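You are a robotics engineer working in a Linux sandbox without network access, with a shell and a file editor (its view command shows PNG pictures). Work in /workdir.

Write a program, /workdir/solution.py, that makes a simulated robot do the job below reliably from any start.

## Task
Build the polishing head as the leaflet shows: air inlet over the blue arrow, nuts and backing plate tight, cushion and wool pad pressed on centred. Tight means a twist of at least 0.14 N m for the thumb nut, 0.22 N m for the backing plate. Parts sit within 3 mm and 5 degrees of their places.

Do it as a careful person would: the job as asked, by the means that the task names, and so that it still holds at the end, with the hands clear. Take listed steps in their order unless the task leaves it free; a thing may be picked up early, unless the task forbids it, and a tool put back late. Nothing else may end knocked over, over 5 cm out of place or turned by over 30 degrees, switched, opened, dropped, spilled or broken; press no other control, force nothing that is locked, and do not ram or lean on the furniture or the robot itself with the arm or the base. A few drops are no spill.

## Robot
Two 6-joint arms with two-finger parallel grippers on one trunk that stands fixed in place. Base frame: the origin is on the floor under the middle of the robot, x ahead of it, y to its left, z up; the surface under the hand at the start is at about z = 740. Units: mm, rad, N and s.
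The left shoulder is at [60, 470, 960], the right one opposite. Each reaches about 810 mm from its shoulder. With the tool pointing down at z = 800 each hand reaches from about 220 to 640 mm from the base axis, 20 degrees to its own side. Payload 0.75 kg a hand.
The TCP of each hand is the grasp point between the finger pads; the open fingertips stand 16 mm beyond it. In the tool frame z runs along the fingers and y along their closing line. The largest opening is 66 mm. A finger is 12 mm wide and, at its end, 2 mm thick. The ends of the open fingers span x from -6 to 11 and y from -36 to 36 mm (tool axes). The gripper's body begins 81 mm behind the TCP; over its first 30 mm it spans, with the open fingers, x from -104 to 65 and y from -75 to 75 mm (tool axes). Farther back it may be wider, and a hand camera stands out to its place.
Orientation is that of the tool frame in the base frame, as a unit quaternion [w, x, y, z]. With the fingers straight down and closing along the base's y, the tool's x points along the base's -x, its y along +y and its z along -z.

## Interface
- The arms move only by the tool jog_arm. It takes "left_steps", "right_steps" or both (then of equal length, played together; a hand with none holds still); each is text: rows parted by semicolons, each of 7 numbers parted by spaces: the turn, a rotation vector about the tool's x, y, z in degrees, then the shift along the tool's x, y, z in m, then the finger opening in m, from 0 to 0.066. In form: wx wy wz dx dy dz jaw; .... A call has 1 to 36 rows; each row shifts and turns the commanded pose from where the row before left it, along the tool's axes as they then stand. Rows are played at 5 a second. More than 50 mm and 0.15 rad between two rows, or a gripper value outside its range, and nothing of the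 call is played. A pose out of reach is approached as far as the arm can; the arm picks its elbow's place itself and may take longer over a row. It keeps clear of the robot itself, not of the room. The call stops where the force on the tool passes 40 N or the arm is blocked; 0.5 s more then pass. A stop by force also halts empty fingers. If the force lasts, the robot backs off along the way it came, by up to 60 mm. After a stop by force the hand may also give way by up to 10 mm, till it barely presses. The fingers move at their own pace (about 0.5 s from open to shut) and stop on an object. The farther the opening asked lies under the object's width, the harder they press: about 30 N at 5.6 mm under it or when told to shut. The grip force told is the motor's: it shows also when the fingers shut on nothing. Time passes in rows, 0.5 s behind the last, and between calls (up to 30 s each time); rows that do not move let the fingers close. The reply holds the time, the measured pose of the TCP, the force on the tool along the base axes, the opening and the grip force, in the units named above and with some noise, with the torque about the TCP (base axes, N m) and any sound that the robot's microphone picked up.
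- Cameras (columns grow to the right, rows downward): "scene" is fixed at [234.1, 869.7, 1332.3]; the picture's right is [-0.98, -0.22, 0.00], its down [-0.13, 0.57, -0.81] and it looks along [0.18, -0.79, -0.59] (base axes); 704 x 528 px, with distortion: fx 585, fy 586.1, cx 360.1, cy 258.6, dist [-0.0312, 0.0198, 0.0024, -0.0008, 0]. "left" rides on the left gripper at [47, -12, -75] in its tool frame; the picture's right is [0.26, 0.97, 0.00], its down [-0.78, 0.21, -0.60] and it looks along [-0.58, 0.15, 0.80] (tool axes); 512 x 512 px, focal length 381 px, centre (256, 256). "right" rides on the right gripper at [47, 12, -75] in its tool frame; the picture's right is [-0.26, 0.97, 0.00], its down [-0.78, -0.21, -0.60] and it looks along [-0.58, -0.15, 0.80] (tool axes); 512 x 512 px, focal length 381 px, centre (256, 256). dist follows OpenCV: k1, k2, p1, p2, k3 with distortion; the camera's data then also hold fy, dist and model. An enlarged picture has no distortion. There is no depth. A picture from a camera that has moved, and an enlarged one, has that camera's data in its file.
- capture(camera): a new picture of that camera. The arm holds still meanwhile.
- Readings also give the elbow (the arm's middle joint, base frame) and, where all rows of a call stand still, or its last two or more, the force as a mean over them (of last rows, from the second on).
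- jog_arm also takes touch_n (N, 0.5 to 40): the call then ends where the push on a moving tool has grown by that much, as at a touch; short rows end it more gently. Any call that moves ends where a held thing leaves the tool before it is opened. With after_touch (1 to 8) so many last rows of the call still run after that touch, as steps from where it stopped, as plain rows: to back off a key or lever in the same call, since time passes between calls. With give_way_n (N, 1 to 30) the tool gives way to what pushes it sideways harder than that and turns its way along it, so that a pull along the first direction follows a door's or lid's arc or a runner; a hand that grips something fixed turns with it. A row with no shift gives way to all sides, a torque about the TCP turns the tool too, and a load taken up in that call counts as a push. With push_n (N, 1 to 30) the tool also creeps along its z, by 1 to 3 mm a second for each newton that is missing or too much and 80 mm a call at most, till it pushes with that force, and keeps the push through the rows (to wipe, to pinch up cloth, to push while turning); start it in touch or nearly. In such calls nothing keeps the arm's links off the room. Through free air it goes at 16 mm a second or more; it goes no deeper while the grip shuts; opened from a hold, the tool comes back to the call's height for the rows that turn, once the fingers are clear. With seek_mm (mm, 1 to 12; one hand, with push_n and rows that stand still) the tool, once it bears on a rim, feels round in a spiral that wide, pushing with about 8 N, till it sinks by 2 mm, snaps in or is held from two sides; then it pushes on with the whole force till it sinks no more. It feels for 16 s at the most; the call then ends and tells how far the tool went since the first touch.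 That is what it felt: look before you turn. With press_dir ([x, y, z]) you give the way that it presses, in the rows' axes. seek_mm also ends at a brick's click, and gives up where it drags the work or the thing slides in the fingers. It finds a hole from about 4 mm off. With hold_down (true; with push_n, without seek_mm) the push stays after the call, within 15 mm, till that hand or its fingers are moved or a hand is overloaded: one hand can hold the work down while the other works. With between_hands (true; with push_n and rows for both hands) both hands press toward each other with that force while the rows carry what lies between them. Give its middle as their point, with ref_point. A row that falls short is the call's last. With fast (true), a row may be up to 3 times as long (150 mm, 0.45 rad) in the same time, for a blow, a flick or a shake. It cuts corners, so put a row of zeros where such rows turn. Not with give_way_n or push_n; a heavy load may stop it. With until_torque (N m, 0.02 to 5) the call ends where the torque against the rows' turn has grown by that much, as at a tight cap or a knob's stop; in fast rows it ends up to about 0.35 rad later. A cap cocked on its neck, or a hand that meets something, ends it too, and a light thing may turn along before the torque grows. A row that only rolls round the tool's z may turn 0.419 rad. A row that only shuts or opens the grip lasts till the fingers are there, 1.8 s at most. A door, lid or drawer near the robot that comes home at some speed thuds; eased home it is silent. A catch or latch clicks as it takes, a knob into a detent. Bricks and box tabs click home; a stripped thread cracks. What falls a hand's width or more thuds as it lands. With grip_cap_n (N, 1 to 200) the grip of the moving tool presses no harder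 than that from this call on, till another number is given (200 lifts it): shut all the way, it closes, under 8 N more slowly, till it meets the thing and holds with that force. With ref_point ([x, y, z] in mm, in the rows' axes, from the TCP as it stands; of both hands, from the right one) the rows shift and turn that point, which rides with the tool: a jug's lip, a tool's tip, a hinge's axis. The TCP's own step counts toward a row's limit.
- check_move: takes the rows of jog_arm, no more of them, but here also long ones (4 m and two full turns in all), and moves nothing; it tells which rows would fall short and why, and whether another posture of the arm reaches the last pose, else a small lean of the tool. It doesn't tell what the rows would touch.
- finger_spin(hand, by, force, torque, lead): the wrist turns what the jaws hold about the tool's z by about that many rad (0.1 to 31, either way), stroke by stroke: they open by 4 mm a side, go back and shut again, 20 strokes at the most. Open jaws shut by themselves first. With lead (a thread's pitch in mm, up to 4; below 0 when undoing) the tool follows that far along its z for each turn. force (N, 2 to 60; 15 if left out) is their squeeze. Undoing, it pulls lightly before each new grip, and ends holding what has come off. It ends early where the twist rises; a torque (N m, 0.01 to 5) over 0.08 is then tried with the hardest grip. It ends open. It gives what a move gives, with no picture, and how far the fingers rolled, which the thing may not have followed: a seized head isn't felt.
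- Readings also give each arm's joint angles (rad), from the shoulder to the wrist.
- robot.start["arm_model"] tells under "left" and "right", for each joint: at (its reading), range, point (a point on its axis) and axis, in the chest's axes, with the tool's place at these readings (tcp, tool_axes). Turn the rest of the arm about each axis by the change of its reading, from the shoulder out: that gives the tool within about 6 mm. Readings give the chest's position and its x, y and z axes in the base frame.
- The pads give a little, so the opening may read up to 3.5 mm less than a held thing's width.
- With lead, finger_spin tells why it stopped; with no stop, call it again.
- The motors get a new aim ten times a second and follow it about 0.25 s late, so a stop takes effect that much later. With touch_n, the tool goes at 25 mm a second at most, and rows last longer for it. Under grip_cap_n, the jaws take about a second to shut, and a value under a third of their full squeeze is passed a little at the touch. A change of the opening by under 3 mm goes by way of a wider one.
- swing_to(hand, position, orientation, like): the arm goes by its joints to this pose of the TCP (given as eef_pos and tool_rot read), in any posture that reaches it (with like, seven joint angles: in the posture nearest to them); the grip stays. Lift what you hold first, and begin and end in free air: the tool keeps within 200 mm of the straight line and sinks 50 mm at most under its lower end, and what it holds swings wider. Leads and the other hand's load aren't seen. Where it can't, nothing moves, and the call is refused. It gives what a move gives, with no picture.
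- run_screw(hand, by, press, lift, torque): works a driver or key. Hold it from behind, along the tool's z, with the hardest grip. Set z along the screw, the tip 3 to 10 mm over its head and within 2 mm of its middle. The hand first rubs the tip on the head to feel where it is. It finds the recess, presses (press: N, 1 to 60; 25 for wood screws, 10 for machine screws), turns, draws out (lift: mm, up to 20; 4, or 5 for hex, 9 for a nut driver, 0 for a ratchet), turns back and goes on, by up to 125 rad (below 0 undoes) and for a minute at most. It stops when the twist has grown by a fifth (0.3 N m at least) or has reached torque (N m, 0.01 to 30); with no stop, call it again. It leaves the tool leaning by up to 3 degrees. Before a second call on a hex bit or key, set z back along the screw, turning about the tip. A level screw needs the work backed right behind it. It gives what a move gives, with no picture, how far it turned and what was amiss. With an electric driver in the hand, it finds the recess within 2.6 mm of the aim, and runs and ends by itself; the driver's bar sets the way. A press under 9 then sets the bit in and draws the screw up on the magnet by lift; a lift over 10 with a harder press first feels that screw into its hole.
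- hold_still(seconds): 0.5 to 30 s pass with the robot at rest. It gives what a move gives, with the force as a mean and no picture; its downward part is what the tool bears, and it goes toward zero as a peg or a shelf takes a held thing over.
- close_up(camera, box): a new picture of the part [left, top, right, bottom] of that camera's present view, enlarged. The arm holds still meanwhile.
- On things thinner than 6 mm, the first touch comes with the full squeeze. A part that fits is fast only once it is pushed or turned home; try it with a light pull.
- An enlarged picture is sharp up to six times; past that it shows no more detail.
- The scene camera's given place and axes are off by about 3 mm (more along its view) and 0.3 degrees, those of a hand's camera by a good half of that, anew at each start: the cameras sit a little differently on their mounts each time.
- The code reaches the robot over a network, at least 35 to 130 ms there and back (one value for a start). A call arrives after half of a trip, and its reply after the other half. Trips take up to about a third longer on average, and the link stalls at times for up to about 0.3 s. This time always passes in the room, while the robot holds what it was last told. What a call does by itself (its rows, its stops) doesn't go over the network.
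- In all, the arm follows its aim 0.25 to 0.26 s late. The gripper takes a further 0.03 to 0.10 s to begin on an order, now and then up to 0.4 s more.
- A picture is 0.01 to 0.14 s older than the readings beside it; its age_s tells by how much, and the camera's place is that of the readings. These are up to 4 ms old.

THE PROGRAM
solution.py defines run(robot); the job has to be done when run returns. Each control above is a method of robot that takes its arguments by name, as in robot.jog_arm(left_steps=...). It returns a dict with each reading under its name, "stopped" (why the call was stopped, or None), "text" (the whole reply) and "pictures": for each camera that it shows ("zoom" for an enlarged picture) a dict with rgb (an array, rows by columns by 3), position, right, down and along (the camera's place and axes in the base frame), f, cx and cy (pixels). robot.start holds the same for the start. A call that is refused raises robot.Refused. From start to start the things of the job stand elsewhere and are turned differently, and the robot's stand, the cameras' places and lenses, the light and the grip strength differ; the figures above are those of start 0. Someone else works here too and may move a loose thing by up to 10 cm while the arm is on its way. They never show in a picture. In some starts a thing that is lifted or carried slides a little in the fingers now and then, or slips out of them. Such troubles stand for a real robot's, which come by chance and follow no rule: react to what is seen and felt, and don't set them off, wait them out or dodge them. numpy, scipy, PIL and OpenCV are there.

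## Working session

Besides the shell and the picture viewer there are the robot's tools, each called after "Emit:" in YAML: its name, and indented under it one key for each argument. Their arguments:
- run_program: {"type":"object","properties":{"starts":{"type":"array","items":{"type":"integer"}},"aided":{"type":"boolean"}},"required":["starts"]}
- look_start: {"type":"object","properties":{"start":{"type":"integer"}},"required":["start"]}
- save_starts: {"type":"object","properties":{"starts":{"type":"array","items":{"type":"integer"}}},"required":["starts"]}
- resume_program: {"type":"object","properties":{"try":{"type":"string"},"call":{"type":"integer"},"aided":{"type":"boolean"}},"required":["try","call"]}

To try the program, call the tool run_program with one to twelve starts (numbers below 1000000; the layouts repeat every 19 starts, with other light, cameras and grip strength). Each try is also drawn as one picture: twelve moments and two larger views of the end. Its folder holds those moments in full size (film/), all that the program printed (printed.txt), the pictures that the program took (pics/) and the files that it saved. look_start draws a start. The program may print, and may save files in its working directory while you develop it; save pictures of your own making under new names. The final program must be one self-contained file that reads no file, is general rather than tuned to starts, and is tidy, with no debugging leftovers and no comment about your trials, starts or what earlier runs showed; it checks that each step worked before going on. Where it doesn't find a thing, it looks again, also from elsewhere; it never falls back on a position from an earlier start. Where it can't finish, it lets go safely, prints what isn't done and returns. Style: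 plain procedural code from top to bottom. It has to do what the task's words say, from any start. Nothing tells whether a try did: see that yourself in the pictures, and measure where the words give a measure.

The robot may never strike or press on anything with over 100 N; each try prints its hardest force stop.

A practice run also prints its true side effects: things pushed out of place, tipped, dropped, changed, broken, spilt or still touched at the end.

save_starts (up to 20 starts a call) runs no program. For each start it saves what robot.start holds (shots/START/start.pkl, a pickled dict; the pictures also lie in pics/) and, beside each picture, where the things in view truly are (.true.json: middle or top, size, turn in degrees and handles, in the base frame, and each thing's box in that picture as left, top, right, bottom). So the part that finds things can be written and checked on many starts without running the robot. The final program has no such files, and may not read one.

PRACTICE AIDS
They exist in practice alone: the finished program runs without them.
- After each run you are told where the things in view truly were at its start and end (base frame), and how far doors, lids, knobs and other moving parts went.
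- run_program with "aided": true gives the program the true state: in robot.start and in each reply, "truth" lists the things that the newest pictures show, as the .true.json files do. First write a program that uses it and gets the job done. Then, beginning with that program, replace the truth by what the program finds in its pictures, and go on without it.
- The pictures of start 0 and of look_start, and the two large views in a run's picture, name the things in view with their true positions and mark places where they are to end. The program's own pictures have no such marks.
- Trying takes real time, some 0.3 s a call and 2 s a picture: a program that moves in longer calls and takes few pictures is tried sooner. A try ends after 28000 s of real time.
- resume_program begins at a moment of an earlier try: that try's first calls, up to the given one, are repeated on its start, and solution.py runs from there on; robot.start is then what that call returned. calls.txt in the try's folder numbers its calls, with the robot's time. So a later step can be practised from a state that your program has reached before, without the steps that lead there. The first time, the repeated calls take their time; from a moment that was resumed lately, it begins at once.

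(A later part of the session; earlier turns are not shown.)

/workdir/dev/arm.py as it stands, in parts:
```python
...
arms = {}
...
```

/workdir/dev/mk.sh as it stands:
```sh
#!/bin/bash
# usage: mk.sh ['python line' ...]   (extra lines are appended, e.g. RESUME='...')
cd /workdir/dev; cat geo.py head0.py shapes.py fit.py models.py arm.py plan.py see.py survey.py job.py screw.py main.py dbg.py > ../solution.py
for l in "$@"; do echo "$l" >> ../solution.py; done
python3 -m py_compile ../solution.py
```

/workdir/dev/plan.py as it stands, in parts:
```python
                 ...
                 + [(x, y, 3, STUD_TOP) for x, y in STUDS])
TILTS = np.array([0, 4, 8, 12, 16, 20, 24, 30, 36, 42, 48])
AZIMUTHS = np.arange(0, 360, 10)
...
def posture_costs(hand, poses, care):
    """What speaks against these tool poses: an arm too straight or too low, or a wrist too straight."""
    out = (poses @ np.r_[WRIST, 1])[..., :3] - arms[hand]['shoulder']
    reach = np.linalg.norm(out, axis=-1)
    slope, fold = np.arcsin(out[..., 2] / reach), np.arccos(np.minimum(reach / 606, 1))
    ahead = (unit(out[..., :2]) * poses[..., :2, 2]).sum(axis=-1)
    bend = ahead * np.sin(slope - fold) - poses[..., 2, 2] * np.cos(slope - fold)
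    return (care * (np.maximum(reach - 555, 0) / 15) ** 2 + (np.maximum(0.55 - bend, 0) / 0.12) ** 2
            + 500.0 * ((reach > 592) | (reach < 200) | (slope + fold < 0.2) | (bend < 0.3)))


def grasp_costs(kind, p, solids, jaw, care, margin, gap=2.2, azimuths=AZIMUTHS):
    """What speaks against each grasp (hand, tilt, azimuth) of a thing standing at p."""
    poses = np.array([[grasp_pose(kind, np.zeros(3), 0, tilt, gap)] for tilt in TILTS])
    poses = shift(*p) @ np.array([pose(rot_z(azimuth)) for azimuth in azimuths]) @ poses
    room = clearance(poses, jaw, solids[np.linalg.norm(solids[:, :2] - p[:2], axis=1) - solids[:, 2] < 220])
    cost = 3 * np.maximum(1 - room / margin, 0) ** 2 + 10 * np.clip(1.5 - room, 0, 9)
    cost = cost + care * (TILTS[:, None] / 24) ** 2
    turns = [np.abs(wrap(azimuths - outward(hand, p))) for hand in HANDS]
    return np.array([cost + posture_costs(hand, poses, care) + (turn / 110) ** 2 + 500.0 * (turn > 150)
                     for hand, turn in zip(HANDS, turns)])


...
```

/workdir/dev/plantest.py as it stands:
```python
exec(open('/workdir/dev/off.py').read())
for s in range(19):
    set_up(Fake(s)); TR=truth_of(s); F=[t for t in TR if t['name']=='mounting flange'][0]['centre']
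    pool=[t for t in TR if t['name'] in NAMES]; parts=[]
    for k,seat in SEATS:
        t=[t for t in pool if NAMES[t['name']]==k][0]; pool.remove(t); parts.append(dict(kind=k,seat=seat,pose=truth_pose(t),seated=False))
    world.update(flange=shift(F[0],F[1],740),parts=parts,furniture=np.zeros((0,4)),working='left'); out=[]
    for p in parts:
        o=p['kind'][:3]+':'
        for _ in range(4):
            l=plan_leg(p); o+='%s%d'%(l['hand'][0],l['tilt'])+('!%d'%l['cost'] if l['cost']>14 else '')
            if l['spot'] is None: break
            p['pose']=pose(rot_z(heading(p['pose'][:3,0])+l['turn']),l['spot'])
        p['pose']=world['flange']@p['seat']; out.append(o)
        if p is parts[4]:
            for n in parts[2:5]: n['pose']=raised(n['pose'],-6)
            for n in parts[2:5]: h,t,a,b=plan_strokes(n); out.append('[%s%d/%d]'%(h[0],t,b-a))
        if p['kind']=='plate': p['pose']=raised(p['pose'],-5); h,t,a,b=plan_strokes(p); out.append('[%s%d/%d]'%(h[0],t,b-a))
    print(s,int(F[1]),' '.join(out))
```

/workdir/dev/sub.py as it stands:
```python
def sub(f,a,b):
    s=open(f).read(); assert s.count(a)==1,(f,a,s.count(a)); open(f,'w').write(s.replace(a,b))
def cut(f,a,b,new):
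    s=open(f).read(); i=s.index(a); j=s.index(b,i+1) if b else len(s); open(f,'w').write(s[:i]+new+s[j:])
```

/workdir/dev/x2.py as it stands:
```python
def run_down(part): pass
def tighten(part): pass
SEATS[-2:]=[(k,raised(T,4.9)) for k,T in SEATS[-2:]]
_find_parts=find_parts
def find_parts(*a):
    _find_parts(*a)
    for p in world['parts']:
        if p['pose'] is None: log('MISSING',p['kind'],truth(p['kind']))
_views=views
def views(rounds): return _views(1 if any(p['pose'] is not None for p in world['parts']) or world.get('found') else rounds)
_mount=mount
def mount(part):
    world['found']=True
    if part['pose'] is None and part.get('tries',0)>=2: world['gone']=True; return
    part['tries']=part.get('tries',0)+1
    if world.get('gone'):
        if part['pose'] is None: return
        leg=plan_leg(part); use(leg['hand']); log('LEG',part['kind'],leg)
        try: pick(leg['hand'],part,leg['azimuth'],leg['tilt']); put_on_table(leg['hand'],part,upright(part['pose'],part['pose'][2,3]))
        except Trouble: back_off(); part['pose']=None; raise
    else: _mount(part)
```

```bash
cd /workdir/dev; python3 - <<'E'
from sub import *
sub('plan.py',"[0, 4, 8, 12, 16, 20, 24, 30, 36, 42, 48]","[0, 4, 8, 12, 16, 20, 24, 28, 32, 36, 39, 42, 45, 48, 52]")
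cut('plan.py',"    return (care * (np.maximum(reach - 555","def grasp_costs",'''    upper_arm = slope + fold + np.radians(arms[hand]['error'][1])
    return (care * (np.maximum(reach - 555, 0) / 15) ** 2 + (np.maximum(0.55 - bend, 0) / 0.12) ** 2
            + (np.maximum(0.23 - upper_arm, 0) / 0.03) ** 2
            + 500.0 * ((reach > 593) | (reach < 200) | (upper_arm < 0.15) | (bend < 0.3)))


''')
E
./mk.sh "$(cat x2.py)"; python3 plantest.py | grep '!'
```

```text
7 120 mot:l4 cla:l4 nut:l12 nut:r20l0 nut:r39 [l4/136] [l4/164] [l0/200] gua:l4 pla:l16 [l0/200] cus:l36!14 pad:r8l4
```

Emit:
run_program:
  starts: [2,3,6,7,8,9,10,11,12,13,14,16]
  aided: true

```text
start 2: the program ran to its end; ended at 762 s after 629 calls; force stops 0; side effects: none; picture: runs/029_start2/film.png
truly, at the start (base frame, mm): air motor middle [491.0, -222.0, 788.0], turned -45.0 degrees; clamp flange middle [638.0, 165.0, 749.0], turned -54.0 degrees; splash guard middle [454.0, 194.0, 748.0], turned -96.0 degrees; thumb nut middle [588.0, -179.0, 747.0], turned -146.0 degrees; thumb nut middle [487.0, 77.0, 747.0], turned -175.0 degrees; thumb nut middle [350.0, -42.0, 747.0], turned 170.0 degrees; backing plate middle [381.0, -124.0, 755.0], turned 25.0 degrees; foam cushion middle [281.0, -135.0, 746.0], turned -95.0 degrees; small wool pad middle [393.0, -380.0, 749.0], turned 90.0 degrees; mounting flange middle [490.0, -80.0, 786.0], turned -90.0 degrees; leaflet middle [776.0, -164.0, 873.0], turned -86.0 degrees
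truly, at the end (base frame, mm): air motor middle [482.0, -79.0, 799.0], turned -90.0 degrees; clamp flange middle [501.0, -80.0, 818.0], turned -90.0 degrees; splash guard middle [491.0, -80.0, 837.0], turned -126.0 degrees; thumb nut middle [471.0, -45.0, 828.0], turned -147.0 degrees; thumb nut middle [531.0, -80.0, 828.0], turned 136.0 degrees; thumb nut middle [471.0, -115.0, 828.0], turned 150.0 degrees; backing plate middle [491.0, -79.0, 852.0], turned 24.0 degrees; foam cushion middle [491.0, -79.0, 873.0], turned -56.0 degrees; small wool pad middle [491.0, -79.0, 888.0], turned 39.0 degrees
Setback: the clamp is not where it was
The polishing head is built.

start 3: the program ran to its end; ended at 229 s after 158 calls; force stops 2, the hardest at 40 N; side effects: none; picture: runs/029_start3/film.png
truly, at the start (base frame, mm): air motor middle [626.0, 87.0, 788.0], turned 156.0 degrees; clamp flange middle [377.0, 371.0, 749.0], turned 93.0 degrees; splash guard middle [741.0, 380.0, 748.0], turned 34.0 degrees; thumb nut middle [456.0, -220.0, 747.0], turned 58.0 degrees; thumb nut middle [391.0, 292.0, 747.0], turned -108.0 degrees; thumb nut middle [298.0, -46.0, 747.0], turned -2.0 degrees; backing plate middle [608.0, 282.0, 755.0], turned 94.0 degrees; foam cushion middle [522.0, -67.0, 746.0], turned -112.0 degrees; small wool pad middle [538.0, -182.0, 749.0], turned 85.0 degrees; mounting flange middle [490.0, 120.0, 786.0], turned -90.0 degrees
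truly, at the end (base frame, mm): air motor middle [592.0, 108.0, 788.0], turned 155.0 degrees; clamp flange middle [377.0, 371.0, 749.0], turned 93.0 degrees; splash guard middle [741.0, 380.0, 748.0], turned 34.0 degrees; thumb nut middle [456.0, -220.0, 747.0], turned 58.0 degrees; thumb nut middle [391.0, 292.0, 747.0], turned -108.0 degrees; thumb nut middle [298.0, -46.0, 747.0], turned -2.0 degrees; backing plate middle [608.0, 282.0, 755.0], turned 94.0 degrees; foam cushion middle [522.0, -67.0, 746.0], turned -112.0 degrees; small wool pad middle [538.0, -182.0, 749.0], turned 85.0 degrees
Setback: the left arm was stopped: stopped in row 5 (left hand): the force on the tool passed its limit at 40 N (the readings are from after the stop); the commanded pose is now the measured one
Gave up, as the left arm was stopped: stopped in row 4 (left hand): the force on the tool passed its limit at 40 N (the readings are from after the stop); the commanded pose is now the measured one. Not done: put on the motor, put on the clamp, put on the nut, run a nut down, tighten a nut, put on the guard, put on the plate, run the plate down, tighten the plate, press on the cushion, press on the pad.

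start 6: the program ran to its end; ended at 652 s after 490 calls; force stops 2, the hardest at 44 N; side effects: none; picture: runs/029_start6/film.png
truly, at the start (base frame, mm): air motor middle [602.0, 255.0, 788.0], turned -121.0 degrees; clamp flange middle [454.0, 395.0, 749.0], turned -85.0 degrees; splash guard middle [338.0, 227.0, 748.0], turned 103.0 degrees; thumb nut middle [455.0, -68.0, 747.0], turned 22.0 degrees; thumb nut middle [344.0, 52.0, 747.0], turned -140.0 degrees; thumb nut middle [379.0, -137.0, 747.0], turned 65.0 degrees; backing plate middle [540.0, -252.0, 755.0], turned 19.0 degrees; foam cushion middle [613.0, 9.0, 746.0], turned -7.0 degrees; small wool pad middle [518.0, -167.0, 749.0], turned -76.0 degrees; mounting flange middle [490.0, 120.0, 786.0], turned -90.0 degrees
truly, at the end (base frame, mm): air motor middle [482.0, 120.0, 799.0], turned -90.0 degrees; clamp flange middle [458.0, 394.0, 749.0], turned -85.0 degrees; splash guard middle [333.0, 215.0, 748.0], turned 102.0 degrees; thumb nut middle [455.0, -68.0, 747.0], turned 20.0 degrees; thumb nut middle [345.0, 52.0, 747.0], turned -135.0 degrees; thumb nut middle [379.0, -137.0, 747.0], turned 51.0 degrees; backing plate middle [540.0, -251.0, 755.0], turned 19.0 degrees; foam cushion middle [613.0, 9.0, 746.0], turned -8.0 degrees; small wool pad middle [518.0, -166.0, 749.0], turned -76.0 degrees
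Setback: the left arm was stopped: stopped in row 2 (left hand): the force on the tool passed its limit at 40 N (the readings are from after the stop); the commanded pose is now the measured one
Setback: the left arm was stopped: stopped in row 2 (left hand): the force on the tool passed its limit at 44 N (the readings are from after the stop); the commanded pose is now the measured one
Setback: the fingers landed on something
The polishing head is built.

start 7: the program ran to its end; ended at 818 s after 680 calls; force stops 0; side effects: none; picture: runs/029_start7/film.png
truly, at the start (base frame, mm): air motor middle [440.0, 247.0, 788.0], turned 129.0 degrees; clamp flange middle [457.0, 417.0, 749.0], turned 75.0 degrees; splash guard middle [578.0, 407.0, 748.0], turned 177.0 degrees; thumb nut middle [310.0, 237.0, 747.0], turned 85.0 degrees; thumb nut middle [522.0, -54.0, 747.0], turned -7.0 degrees; thumb nut middle [588.0, -19.0, 747.0], turned 50.0 degrees; backing plate middle [401.0, -34.0, 755.0], turned -35.0 degrees; foam cushion middle [618.0, 55.0, 746.0], turned 177.0 degrees; small wool pad middle [567.0, -179.0, 749.0], turned 89.0 degrees; mounting flange middle [490.0, 120.0, 786.0], turned -90.0 degrees
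truly, at the end (base frame, mm): air motor middle [481.0, 120.0, 799.0], turned -90.0 degrees; clamp flange middle [485.0, 129.0, 818.0], turned 30.0 degrees; splash guard middle [490.0, 120.0, 837.0], turned 128.0 degrees; thumb nut middle [470.0, 85.0, 828.0], turned 76.0 degrees; thumb nut middle [530.0, 120.0, 828.0], turned 26.0 degrees; thumb nut middle [470.0, 154.0, 828.0], turned 44.0 degrees; backing plate middle [490.0, 120.0, 852.0], turned -14.0 degrees; foam cushion middle [489.0, 120.0, 873.0], turned -114.0 degrees; small wool pad middle [489.0, 120.0, 888.0], turned 128.0 degrees
Setback: the pad is not where it was
The polishing head is built.

start 8: the program ran to its end; ended at 221 s after 160 calls; force stops 0; side effects: none; picture: runs/029_start8/film.png
truly, at the start (base frame, mm): air motor middle [590.0, -59.0, 788.0], turned 145.0 degrees; clamp flange middle [663.0, 388.0, 749.0], turned -121.0 degrees; splash guard middle [345.0, 72.0, 748.0], turned 84.0 degrees; thumb nut middle [484.0, -111.0, 747.0], turned -125.0 degrees; thumb nut middle [493.0, -180.0, 747.0], turned 84.0 degrees; thumb nut middle [628.0, -203.0, 747.0], turned -68.0 degrees; backing plate middle [534.0, 209.0, 755.0], turned 155.0 degrees; foam cushion middle [405.0, -37.0, 746.0], turned -15.0 degrees; small wool pad middle [303.0, -102.0, 749.0], turned 108.0 degrees; mounting flange middle [490.0, 70.0, 786.0], turned -90.0 degrees
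truly, at the end (base frame, mm): air motor middle [429.0, -51.0, 761.0], turned -89.0 degrees; clamp flange middle [663.0, 388.0, 749.0], turned -121.0 degrees; splash guard middle [345.0, 72.0, 748.0], turned 84.0 degrees; thumb nut middle [476.0, -164.0, 747.0], turned -22.0 degrees; thumb nut middle [493.0, -180.0, 747.0], turned 84.0 degrees; thumb nut middle [628.0, -203.0, 747.0], turned -68.0 degrees; backing plate middle [534.0, 209.0, 755.0], turned 155.0 degrees; foam cushion middle [382.0, 1.0, 746.0], turned -11.0 degrees; small wool pad middle [303.0, -102.0, 749.0], turned 108.0 degrees
Setback: the right arm was stopped: stopped in row 7 (right hand): the arm was blocked; the commanded pose is now the measured one
Gave up, as the right arm was stopped: stopped in row 6 (right hand): the arm was blocked; the commanded pose is now the measured one. Not done: put on the motor, put on the clamp, put on the nut, run a nut down, tighten a nut, put on the guard, put on the plate, run the plate down, tighten the plate, press on the cushion, press on the pad.

start 9: the program ran to its end; ended at 575 s after 494 calls; force stops 0; side effects: none; picture: runs/029_start9/film.png
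truly, at the start (base frame, mm): air motor middle [415.0, 348.0, 788.0], turned 6.0 degrees; clamp flange middle [609.0, 176.0, 749.0], turned -176.0 degrees; splash guard middle [525.0, 309.0, 748.0], turned -98.0 degrees; thumb nut middle [608.0, 76.0, 747.0], turned 101.0 degrees; thumb nut middle [397.0, -28.0, 747.0], turned -63.0 degrees; thumb nut middle [507.0, 241.0, 747.0], turned -43.0 degrees; backing plate middle [475.0, -18.0, 755.0], turned -83.0 degrees; foam cushion middle [615.0, -127.0, 746.0], turned -58.0 degrees; small wool pad middle [505.0, -224.0, 749.0], turned -53.0 degrees; mounting flange middle [490.0, 120.0, 786.0], turned -90.0 degrees
truly, at the end (base frame, mm): air motor middle [481.0, 120.0, 799.0], turned -90.0 degrees; clamp flange middle [484.0, 112.0, 818.0], turned 150.0 degrees; splash guard middle [523.0, 310.0, 748.0], turned -99.0 degrees; thumb nut middle [608.0, 76.0, 747.0], turned 101.0 degrees; thumb nut middle [469.0, 155.0, 828.0], turned -41.0 degrees; thumb nut middle [530.0, 121.0, 828.0], turned -62.0 degrees; backing plate middle [473.0, -17.0, 755.0], turned -92.0 degrees; foam cushion middle [614.0, -126.0, 746.0], turned -57.0 degrees; small wool pad middle [503.0, -224.0, 749.0], turned -51.0 degrees
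Setback: the fingers landed on something
Setback: the fingers landed on something
The polishing head is built.

start 10: the program ran to its end; ended at 810 s after 662 calls; force stops 0; side effects: none; picture: runs/029_start10/film.png
truly, at the start (base frame, mm): air motor middle [342.0, 68.0, 788.0], turned -136.0 degrees; clamp flange middle [544.0, 322.0, 749.0], turned 176.0 degrees; splash guard middle [430.0, 280.0, 748.0], turned 116.0 degrees; thumb nut middle [512.0, -84.0, 747.0], turned 8.0 degrees; thumb nut middle [562.0, 205.0, 747.0], turned -48.0 degrees; thumb nut middle [380.0, -189.0, 747.0], turned -68.0 degrees; backing plate middle [514.0, 4.0, 755.0], turned 75.0 degrees; foam cushion middle [506.0, -230.0, 746.0], turned -116.0 degrees; small wool pad middle [440.0, -102.0, 749.0], turned -165.0 degrees; mounting flange middle [490.0, 120.0, 786.0], turned -90.0 degrees; leaflet middle [780.0, 204.0, 873.0], turned -82.0 degrees
truly, at the end (base frame, mm): air motor middle [482.0, 120.0, 799.0], turned -90.0 degrees; clamp flange middle [486.0, 111.0, 818.0], turned 150.0 degrees; splash guard middle [490.0, 120.0, 837.0], turned 85.0 degrees; thumb nut middle [530.0, 121.0, 828.0], turned 47.0 degrees; thumb nut middle [470.0, 155.0, 828.0], turned -128.0 degrees; thumb nut middle [471.0, 86.0, 828.0], turned -35.0 degrees; backing plate middle [491.0, 120.0, 852.0], turned 66.0 degrees; foam cushion middle [491.0, 120.0, 873.0], turned -67.0 degrees; small wool pad middle [491.0, 120.0, 888.0], turned -162.0 degrees
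The polishing head is built.

start 11: the program ran to its end; ended at 823 s after 672 calls; force stops 0; side effects: none; picture: runs/029_start11/film.png
truly, at the start (base frame, mm): air motor middle [361.0, 54.0, 788.0], turned 17.0 degrees; clamp flange middle [605.0, 258.0, 749.0], turned 160.0 degrees; splash guard middle [342.0, 224.0, 748.0], turned -47.0 degrees; thumb nut middle [538.0, -64.0, 747.0], turned 84.0 degrees; thumb nut middle [556.0, 167.0, 747.0], turned -83.0 degrees; thumb nut middle [590.0, 74.0, 747.0], turned -61.0 degrees; backing plate middle [618.0, 141.0, 755.0], turned 146.0 degrees; foam cushion middle [430.0, -125.0, 746.0], turned 175.0 degrees; small wool pad middle [561.0, -181.0, 749.0], turned 26.0 degrees; mounting flange middle [490.0, 70.0, 786.0], turned -90.0 degrees
truly, at the end (base frame, mm): air motor middle [481.0, 70.0, 799.0], turned -90.0 degrees; clamp flange middle [485.0, 61.0, 818.0], turned 150.0 degrees; splash guard middle [490.0, 70.0, 837.0], turned 3.0 degrees; thumb nut middle [530.0, 70.0, 828.0], turned 154.0 degrees; thumb nut middle [470.0, 105.0, 828.0], turned -41.0 degrees; thumb nut middle [470.0, 35.0, 828.0], turned 10.0 degrees; backing plate middle [490.0, 70.0, 852.0], turned 135.0 degrees; foam cushion middle [490.0, 70.0, 873.0], turned -145.0 degrees; small wool pad middle [490.0, 70.0, 888.0], turned 77.0 degrees
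Setback: the nut is not where it was
The polishing head is built.

start 12: the program ran to its end; ended at 615 s after 462 calls; force stops 2, the hardest at 40 N; side effects: none; picture: runs/029_start12/film.png
truly, at the start (base frame, mm): air motor middle [333.0, 81.0, 788.0], turned -42.0 degrees; clamp flange middle [666.0, 339.0, 749.0], turned -150.0 degrees; splash guard middle [355.0, 404.0, 748.0], turned -145.0 degrees; thumb nut middle [363.0, 5.0, 747.0], turned 129.0 degrees; thumb nut middle [440.0, -97.0, 747.0], turned 71.0 degrees; thumb nut middle [405.0, -178.0, 747.0], turned 74.0 degrees; backing plate middle [504.0, 213.0, 755.0], turned 168.0 degrees; foam cushion middle [629.0, 105.0, 746.0], turned 160.0 degrees; small wool pad middle [562.0, -169.0, 749.0], turned -99.0 degrees; mounting flange middle [490.0, 70.0, 786.0], turned -90.0 degrees
truly, at the end (base frame, mm): air motor middle [332.0, 78.0, 788.0], turned -35.0 degrees; clamp flange middle [666.0, 339.0, 749.0], turned -151.0 degrees; splash guard middle [355.0, 404.0, 748.0], turned -145.0 degrees; thumb nut middle [363.0, 6.0, 747.0], turned 131.0 degrees; thumb nut middle [441.0, -97.0, 747.0], turned 72.0 degrees; thumb nut middle [405.0, -177.0, 747.0], turned 75.0 degrees; backing plate middle [504.0, 213.0, 755.0], turned 169.0 degrees; foam cushion middle [628.0, 105.0, 746.0], turned 160.0 degrees; small wool pad middle [561.0, -164.0, 749.0], turned -99.0 degrees
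Setback: the left arm was stopped: stopped in row 1 (left hand): the force on the tool passed its limit at 40 N (the readings are from after the stop); the commanded pose is now the measured one
Setback: the fingers missed the motor
Setback: the left arm was stopped: stopped in row 2 (left hand): the force on the tool passed its limit at 40 N (the readings are from after the stop); the commanded pose is now the measured one
The polishing head is built.

start 13: the program ran to its end; ended at 709 s after 600 calls; force stops 0; side effects: none; picture: runs/029_start13/film.png
truly, at the start (base frame, mm): air motor middle [425.0, 283.0, 788.0], turned 91.0 degrees; clamp flange middle [549.0, 404.0, 749.0], turned -23.0 degrees; splash guard middle [553.0, 254.0, 748.0], turned -134.0 degrees; thumb nut middle [658.0, -145.0, 747.0], turned -26.0 degrees; thumb nut middle [385.0, -157.0, 747.0], turned -148.0 degrees; thumb nut middle [514.0, -246.0, 747.0], turned 1.0 degrees; backing plate middle [454.0, 202.0, 755.0], turned 159.0 degrees; foam cushion middle [519.0, -126.0, 746.0], turned 70.0 degrees; small wool pad middle [515.0, -384.0, 749.0], turned 8.0 degrees; mounting flange middle [490.0, 20.0, 786.0], turned -90.0 degrees
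truly, at the end (base frame, mm): air motor middle [481.0, 21.0, 799.0], turned -90.0 degrees; clamp flange middle [500.0, 21.0, 818.0], turned -90.0 degrees; splash guard middle [490.0, 22.0, 837.0], turned 166.0 degrees; thumb nut middle [530.0, 21.0, 828.0], turned 2.0 degrees; thumb nut middle [470.0, 55.0, 828.0], turned -118.0 degrees; thumb nut middle [470.0, -14.0, 828.0], turned 46.0 degrees; backing plate middle [490.0, 21.0, 852.0], turned -160.0 degrees; foam cushion middle [490.0, 21.0, 873.0], turned 39.0 degrees; small wool pad middle [490.0, 21.0, 888.0], turned 118.0 degrees
The polishing head is built.

start 14: the program ran to its end; ended at 730 s after 560 calls; force stops 0; side effects: none; picture: runs/029_start14/film.png
truly, at the start (base frame, mm): air motor middle [355.0, 127.0, 788.0], turned 169.0 degrees; clamp flange middle [427.0, 315.0, 749.0], turned -34.0 degrees; splash guard middle [593.0, 197.0, 748.0], turned 115.0 degrees; thumb nut middle [380.0, -31.0, 747.0], turned -80.0 degrees; thumb nut middle [570.0, -93.0, 747.0], turned 14.0 degrees; thumb nut middle [573.0, -39.0, 747.0], turned 148.0 degrees; backing plate middle [551.0, -184.0, 755.0], turned 60.0 degrees; foam cushion middle [448.0, -328.0, 746.0], turned 177.0 degrees; small wool pad middle [612.0, -284.0, 749.0], turned 167.0 degrees; mounting flange middle [490.0, 70.0, 786.0], turned -90.0 degrees
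truly, at the end (base frame, mm): air motor middle [482.0, 70.0, 799.0], turned -90.0 degrees; clamp flange middle [500.0, 70.0, 818.0], turned -90.0 degrees; splash guard middle [592.0, 196.0, 748.0], turned 113.0 degrees; thumb nut middle [530.0, 70.0, 828.0], turned -50.0 degrees; thumb nut middle [470.0, 104.0, 828.0], turned 42.0 degrees; thumb nut middle [641.0, 18.0, 747.0], turned 132.0 degrees; backing plate middle [551.0, -184.0, 755.0], turned 60.0 degrees; foam cushion middle [449.0, -328.0, 746.0], turned 177.0 degrees; small wool pad middle [613.0, -284.0, 749.0], turned 167.0 degrees
Setback: the nut is not where it was
Setback: the fingers landed on something
Setback: the fingers landed on something
The polishing head is built.

start 16: the program ran to its end; ended at 572 s after 448 calls; force stops 1, the hardest at 40 N; side effects: none; picture: runs/029_start16/film.png
truly, at the start (base frame, mm): air motor middle [640.0, 243.0, 788.0], turned -134.0 degrees; clamp flange middle [526.0, 147.0, 749.0], turned -84.0 degrees; splash guard middle [645.0, 99.0, 748.0], turned -122.0 degrees; thumb nut middle [407.0, 49.0, 747.0], turned -70.0 degrees; thumb nut middle [381.0, -287.0, 747.0], turned -37.0 degrees; thumb nut middle [400.0, -171.0, 747.0], turned 105.0 degrees; backing plate middle [502.0, 44.0, 755.0], turned -101.0 degrees; foam cushion middle [491.0, -336.0, 746.0], turned -63.0 degrees; small wool pad middle [508.0, -242.0, 749.0], turned 80.0 degrees; mounting flange middle [490.0, -80.0, 786.0], turned -90.0 degrees; leaflet middle [796.0, -179.0, 873.0], turned -83.0 degrees
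truly, at the end (base frame, mm): air motor middle [701.0, 336.0, 771.0], turned 32.0 degrees; clamp flange middle [524.0, 148.0, 749.0], turned -84.0 degrees; splash guard middle [644.0, 98.0, 748.0], turned -122.0 degrees; thumb nut middle [407.0, 49.0, 747.0], turned -71.0 degrees; thumb nut middle [381.0, -287.0, 747.0], turned -39.0 degrees; thumb nut middle [350.0, -236.0, 750.0], turned -104.0 degrees; backing plate middle [500.0, 43.0, 755.0], turned -98.0 degrees; foam cushion middle [492.0, -335.0, 746.0], turned -63.0 degrees; small wool pad middle [508.0, -242.0, 749.0], turned 80.0 degrees; dome tweeter middle [350.0, 935.0, 756.0], turned -90.0 degrees; screw block middle [545.0, 860.0, 751.0], turned -90.0 degrees
Setback: the left arm was stopped: stopped in row 9 (left hand): the force on the tool passed its limit at 40 N (the readings are from after the stop); the commanded pose is now the measured one
Setback: the motor was not found
Setback: the right arm was stopped: stopped in row 8 (right hand): the held thing left the tool; the commanded pose is now the measured one
The polishing head is built.
```

```bash
cd /workdir; ls; ls runs | tail -30; wc -l dev/*.py
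```

```text
__pycache__
dev
dev_bak_0045
pics
runs
shots
solution.py
start0
tools
024_start4
025_start1
025_start13
025_start16
025_start5
025_start8
025_start9
026_start0
026_start10
026_start11
026_start12
026_start2
026_start3
027_start0
027_start1
027_start5
027_start8
028_start8
029_start10
029_start11
029_start12
029_start13
029_start14
029_start16
029_start2
029_start3
029_start6
029_start7
029_start8
029_start9
   285 dev/arm.py
   247 dev/arm_old.py
    66 dev/dbg.py
    19 dev/e1.py
    27 dev/e10.py
    11 dev/e11.py
    24 dev/e12.py
    17 dev/e13.py
    18 dev/e14.py
    15 dev/e15.py
    17 dev/e16.py
    28 dev/e2.py
    49 dev/e3.py
    12 dev/e4.py
    12 dev/e5.py
    28 dev/e6.py
    11 dev/e7.py
    21 dev/e8.py
    20 dev/e9.py
    20 dev/e_common.py
   183 dev/fit.py
    75 dev/geo.py
     4 dev/head0.py
   228 dev/job.py
    13 dev/kin0.py
    42 dev/lib0.py
    50 dev/main.py
   129 dev/models.py
    27 dev/models0.py
    57 dev/models1.py
    17 dev/off.py
   142 dev/plan.py
    19 dev/plantest.py
    72 dev/screw.py
   115 dev/see.py
    58 dev/shapes.py
     4 dev/sub.py
   125 dev/survey.py
    60 dev/vis.py
     8 dev/x1.py
    21 dev/x2.py
  2396 total
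```

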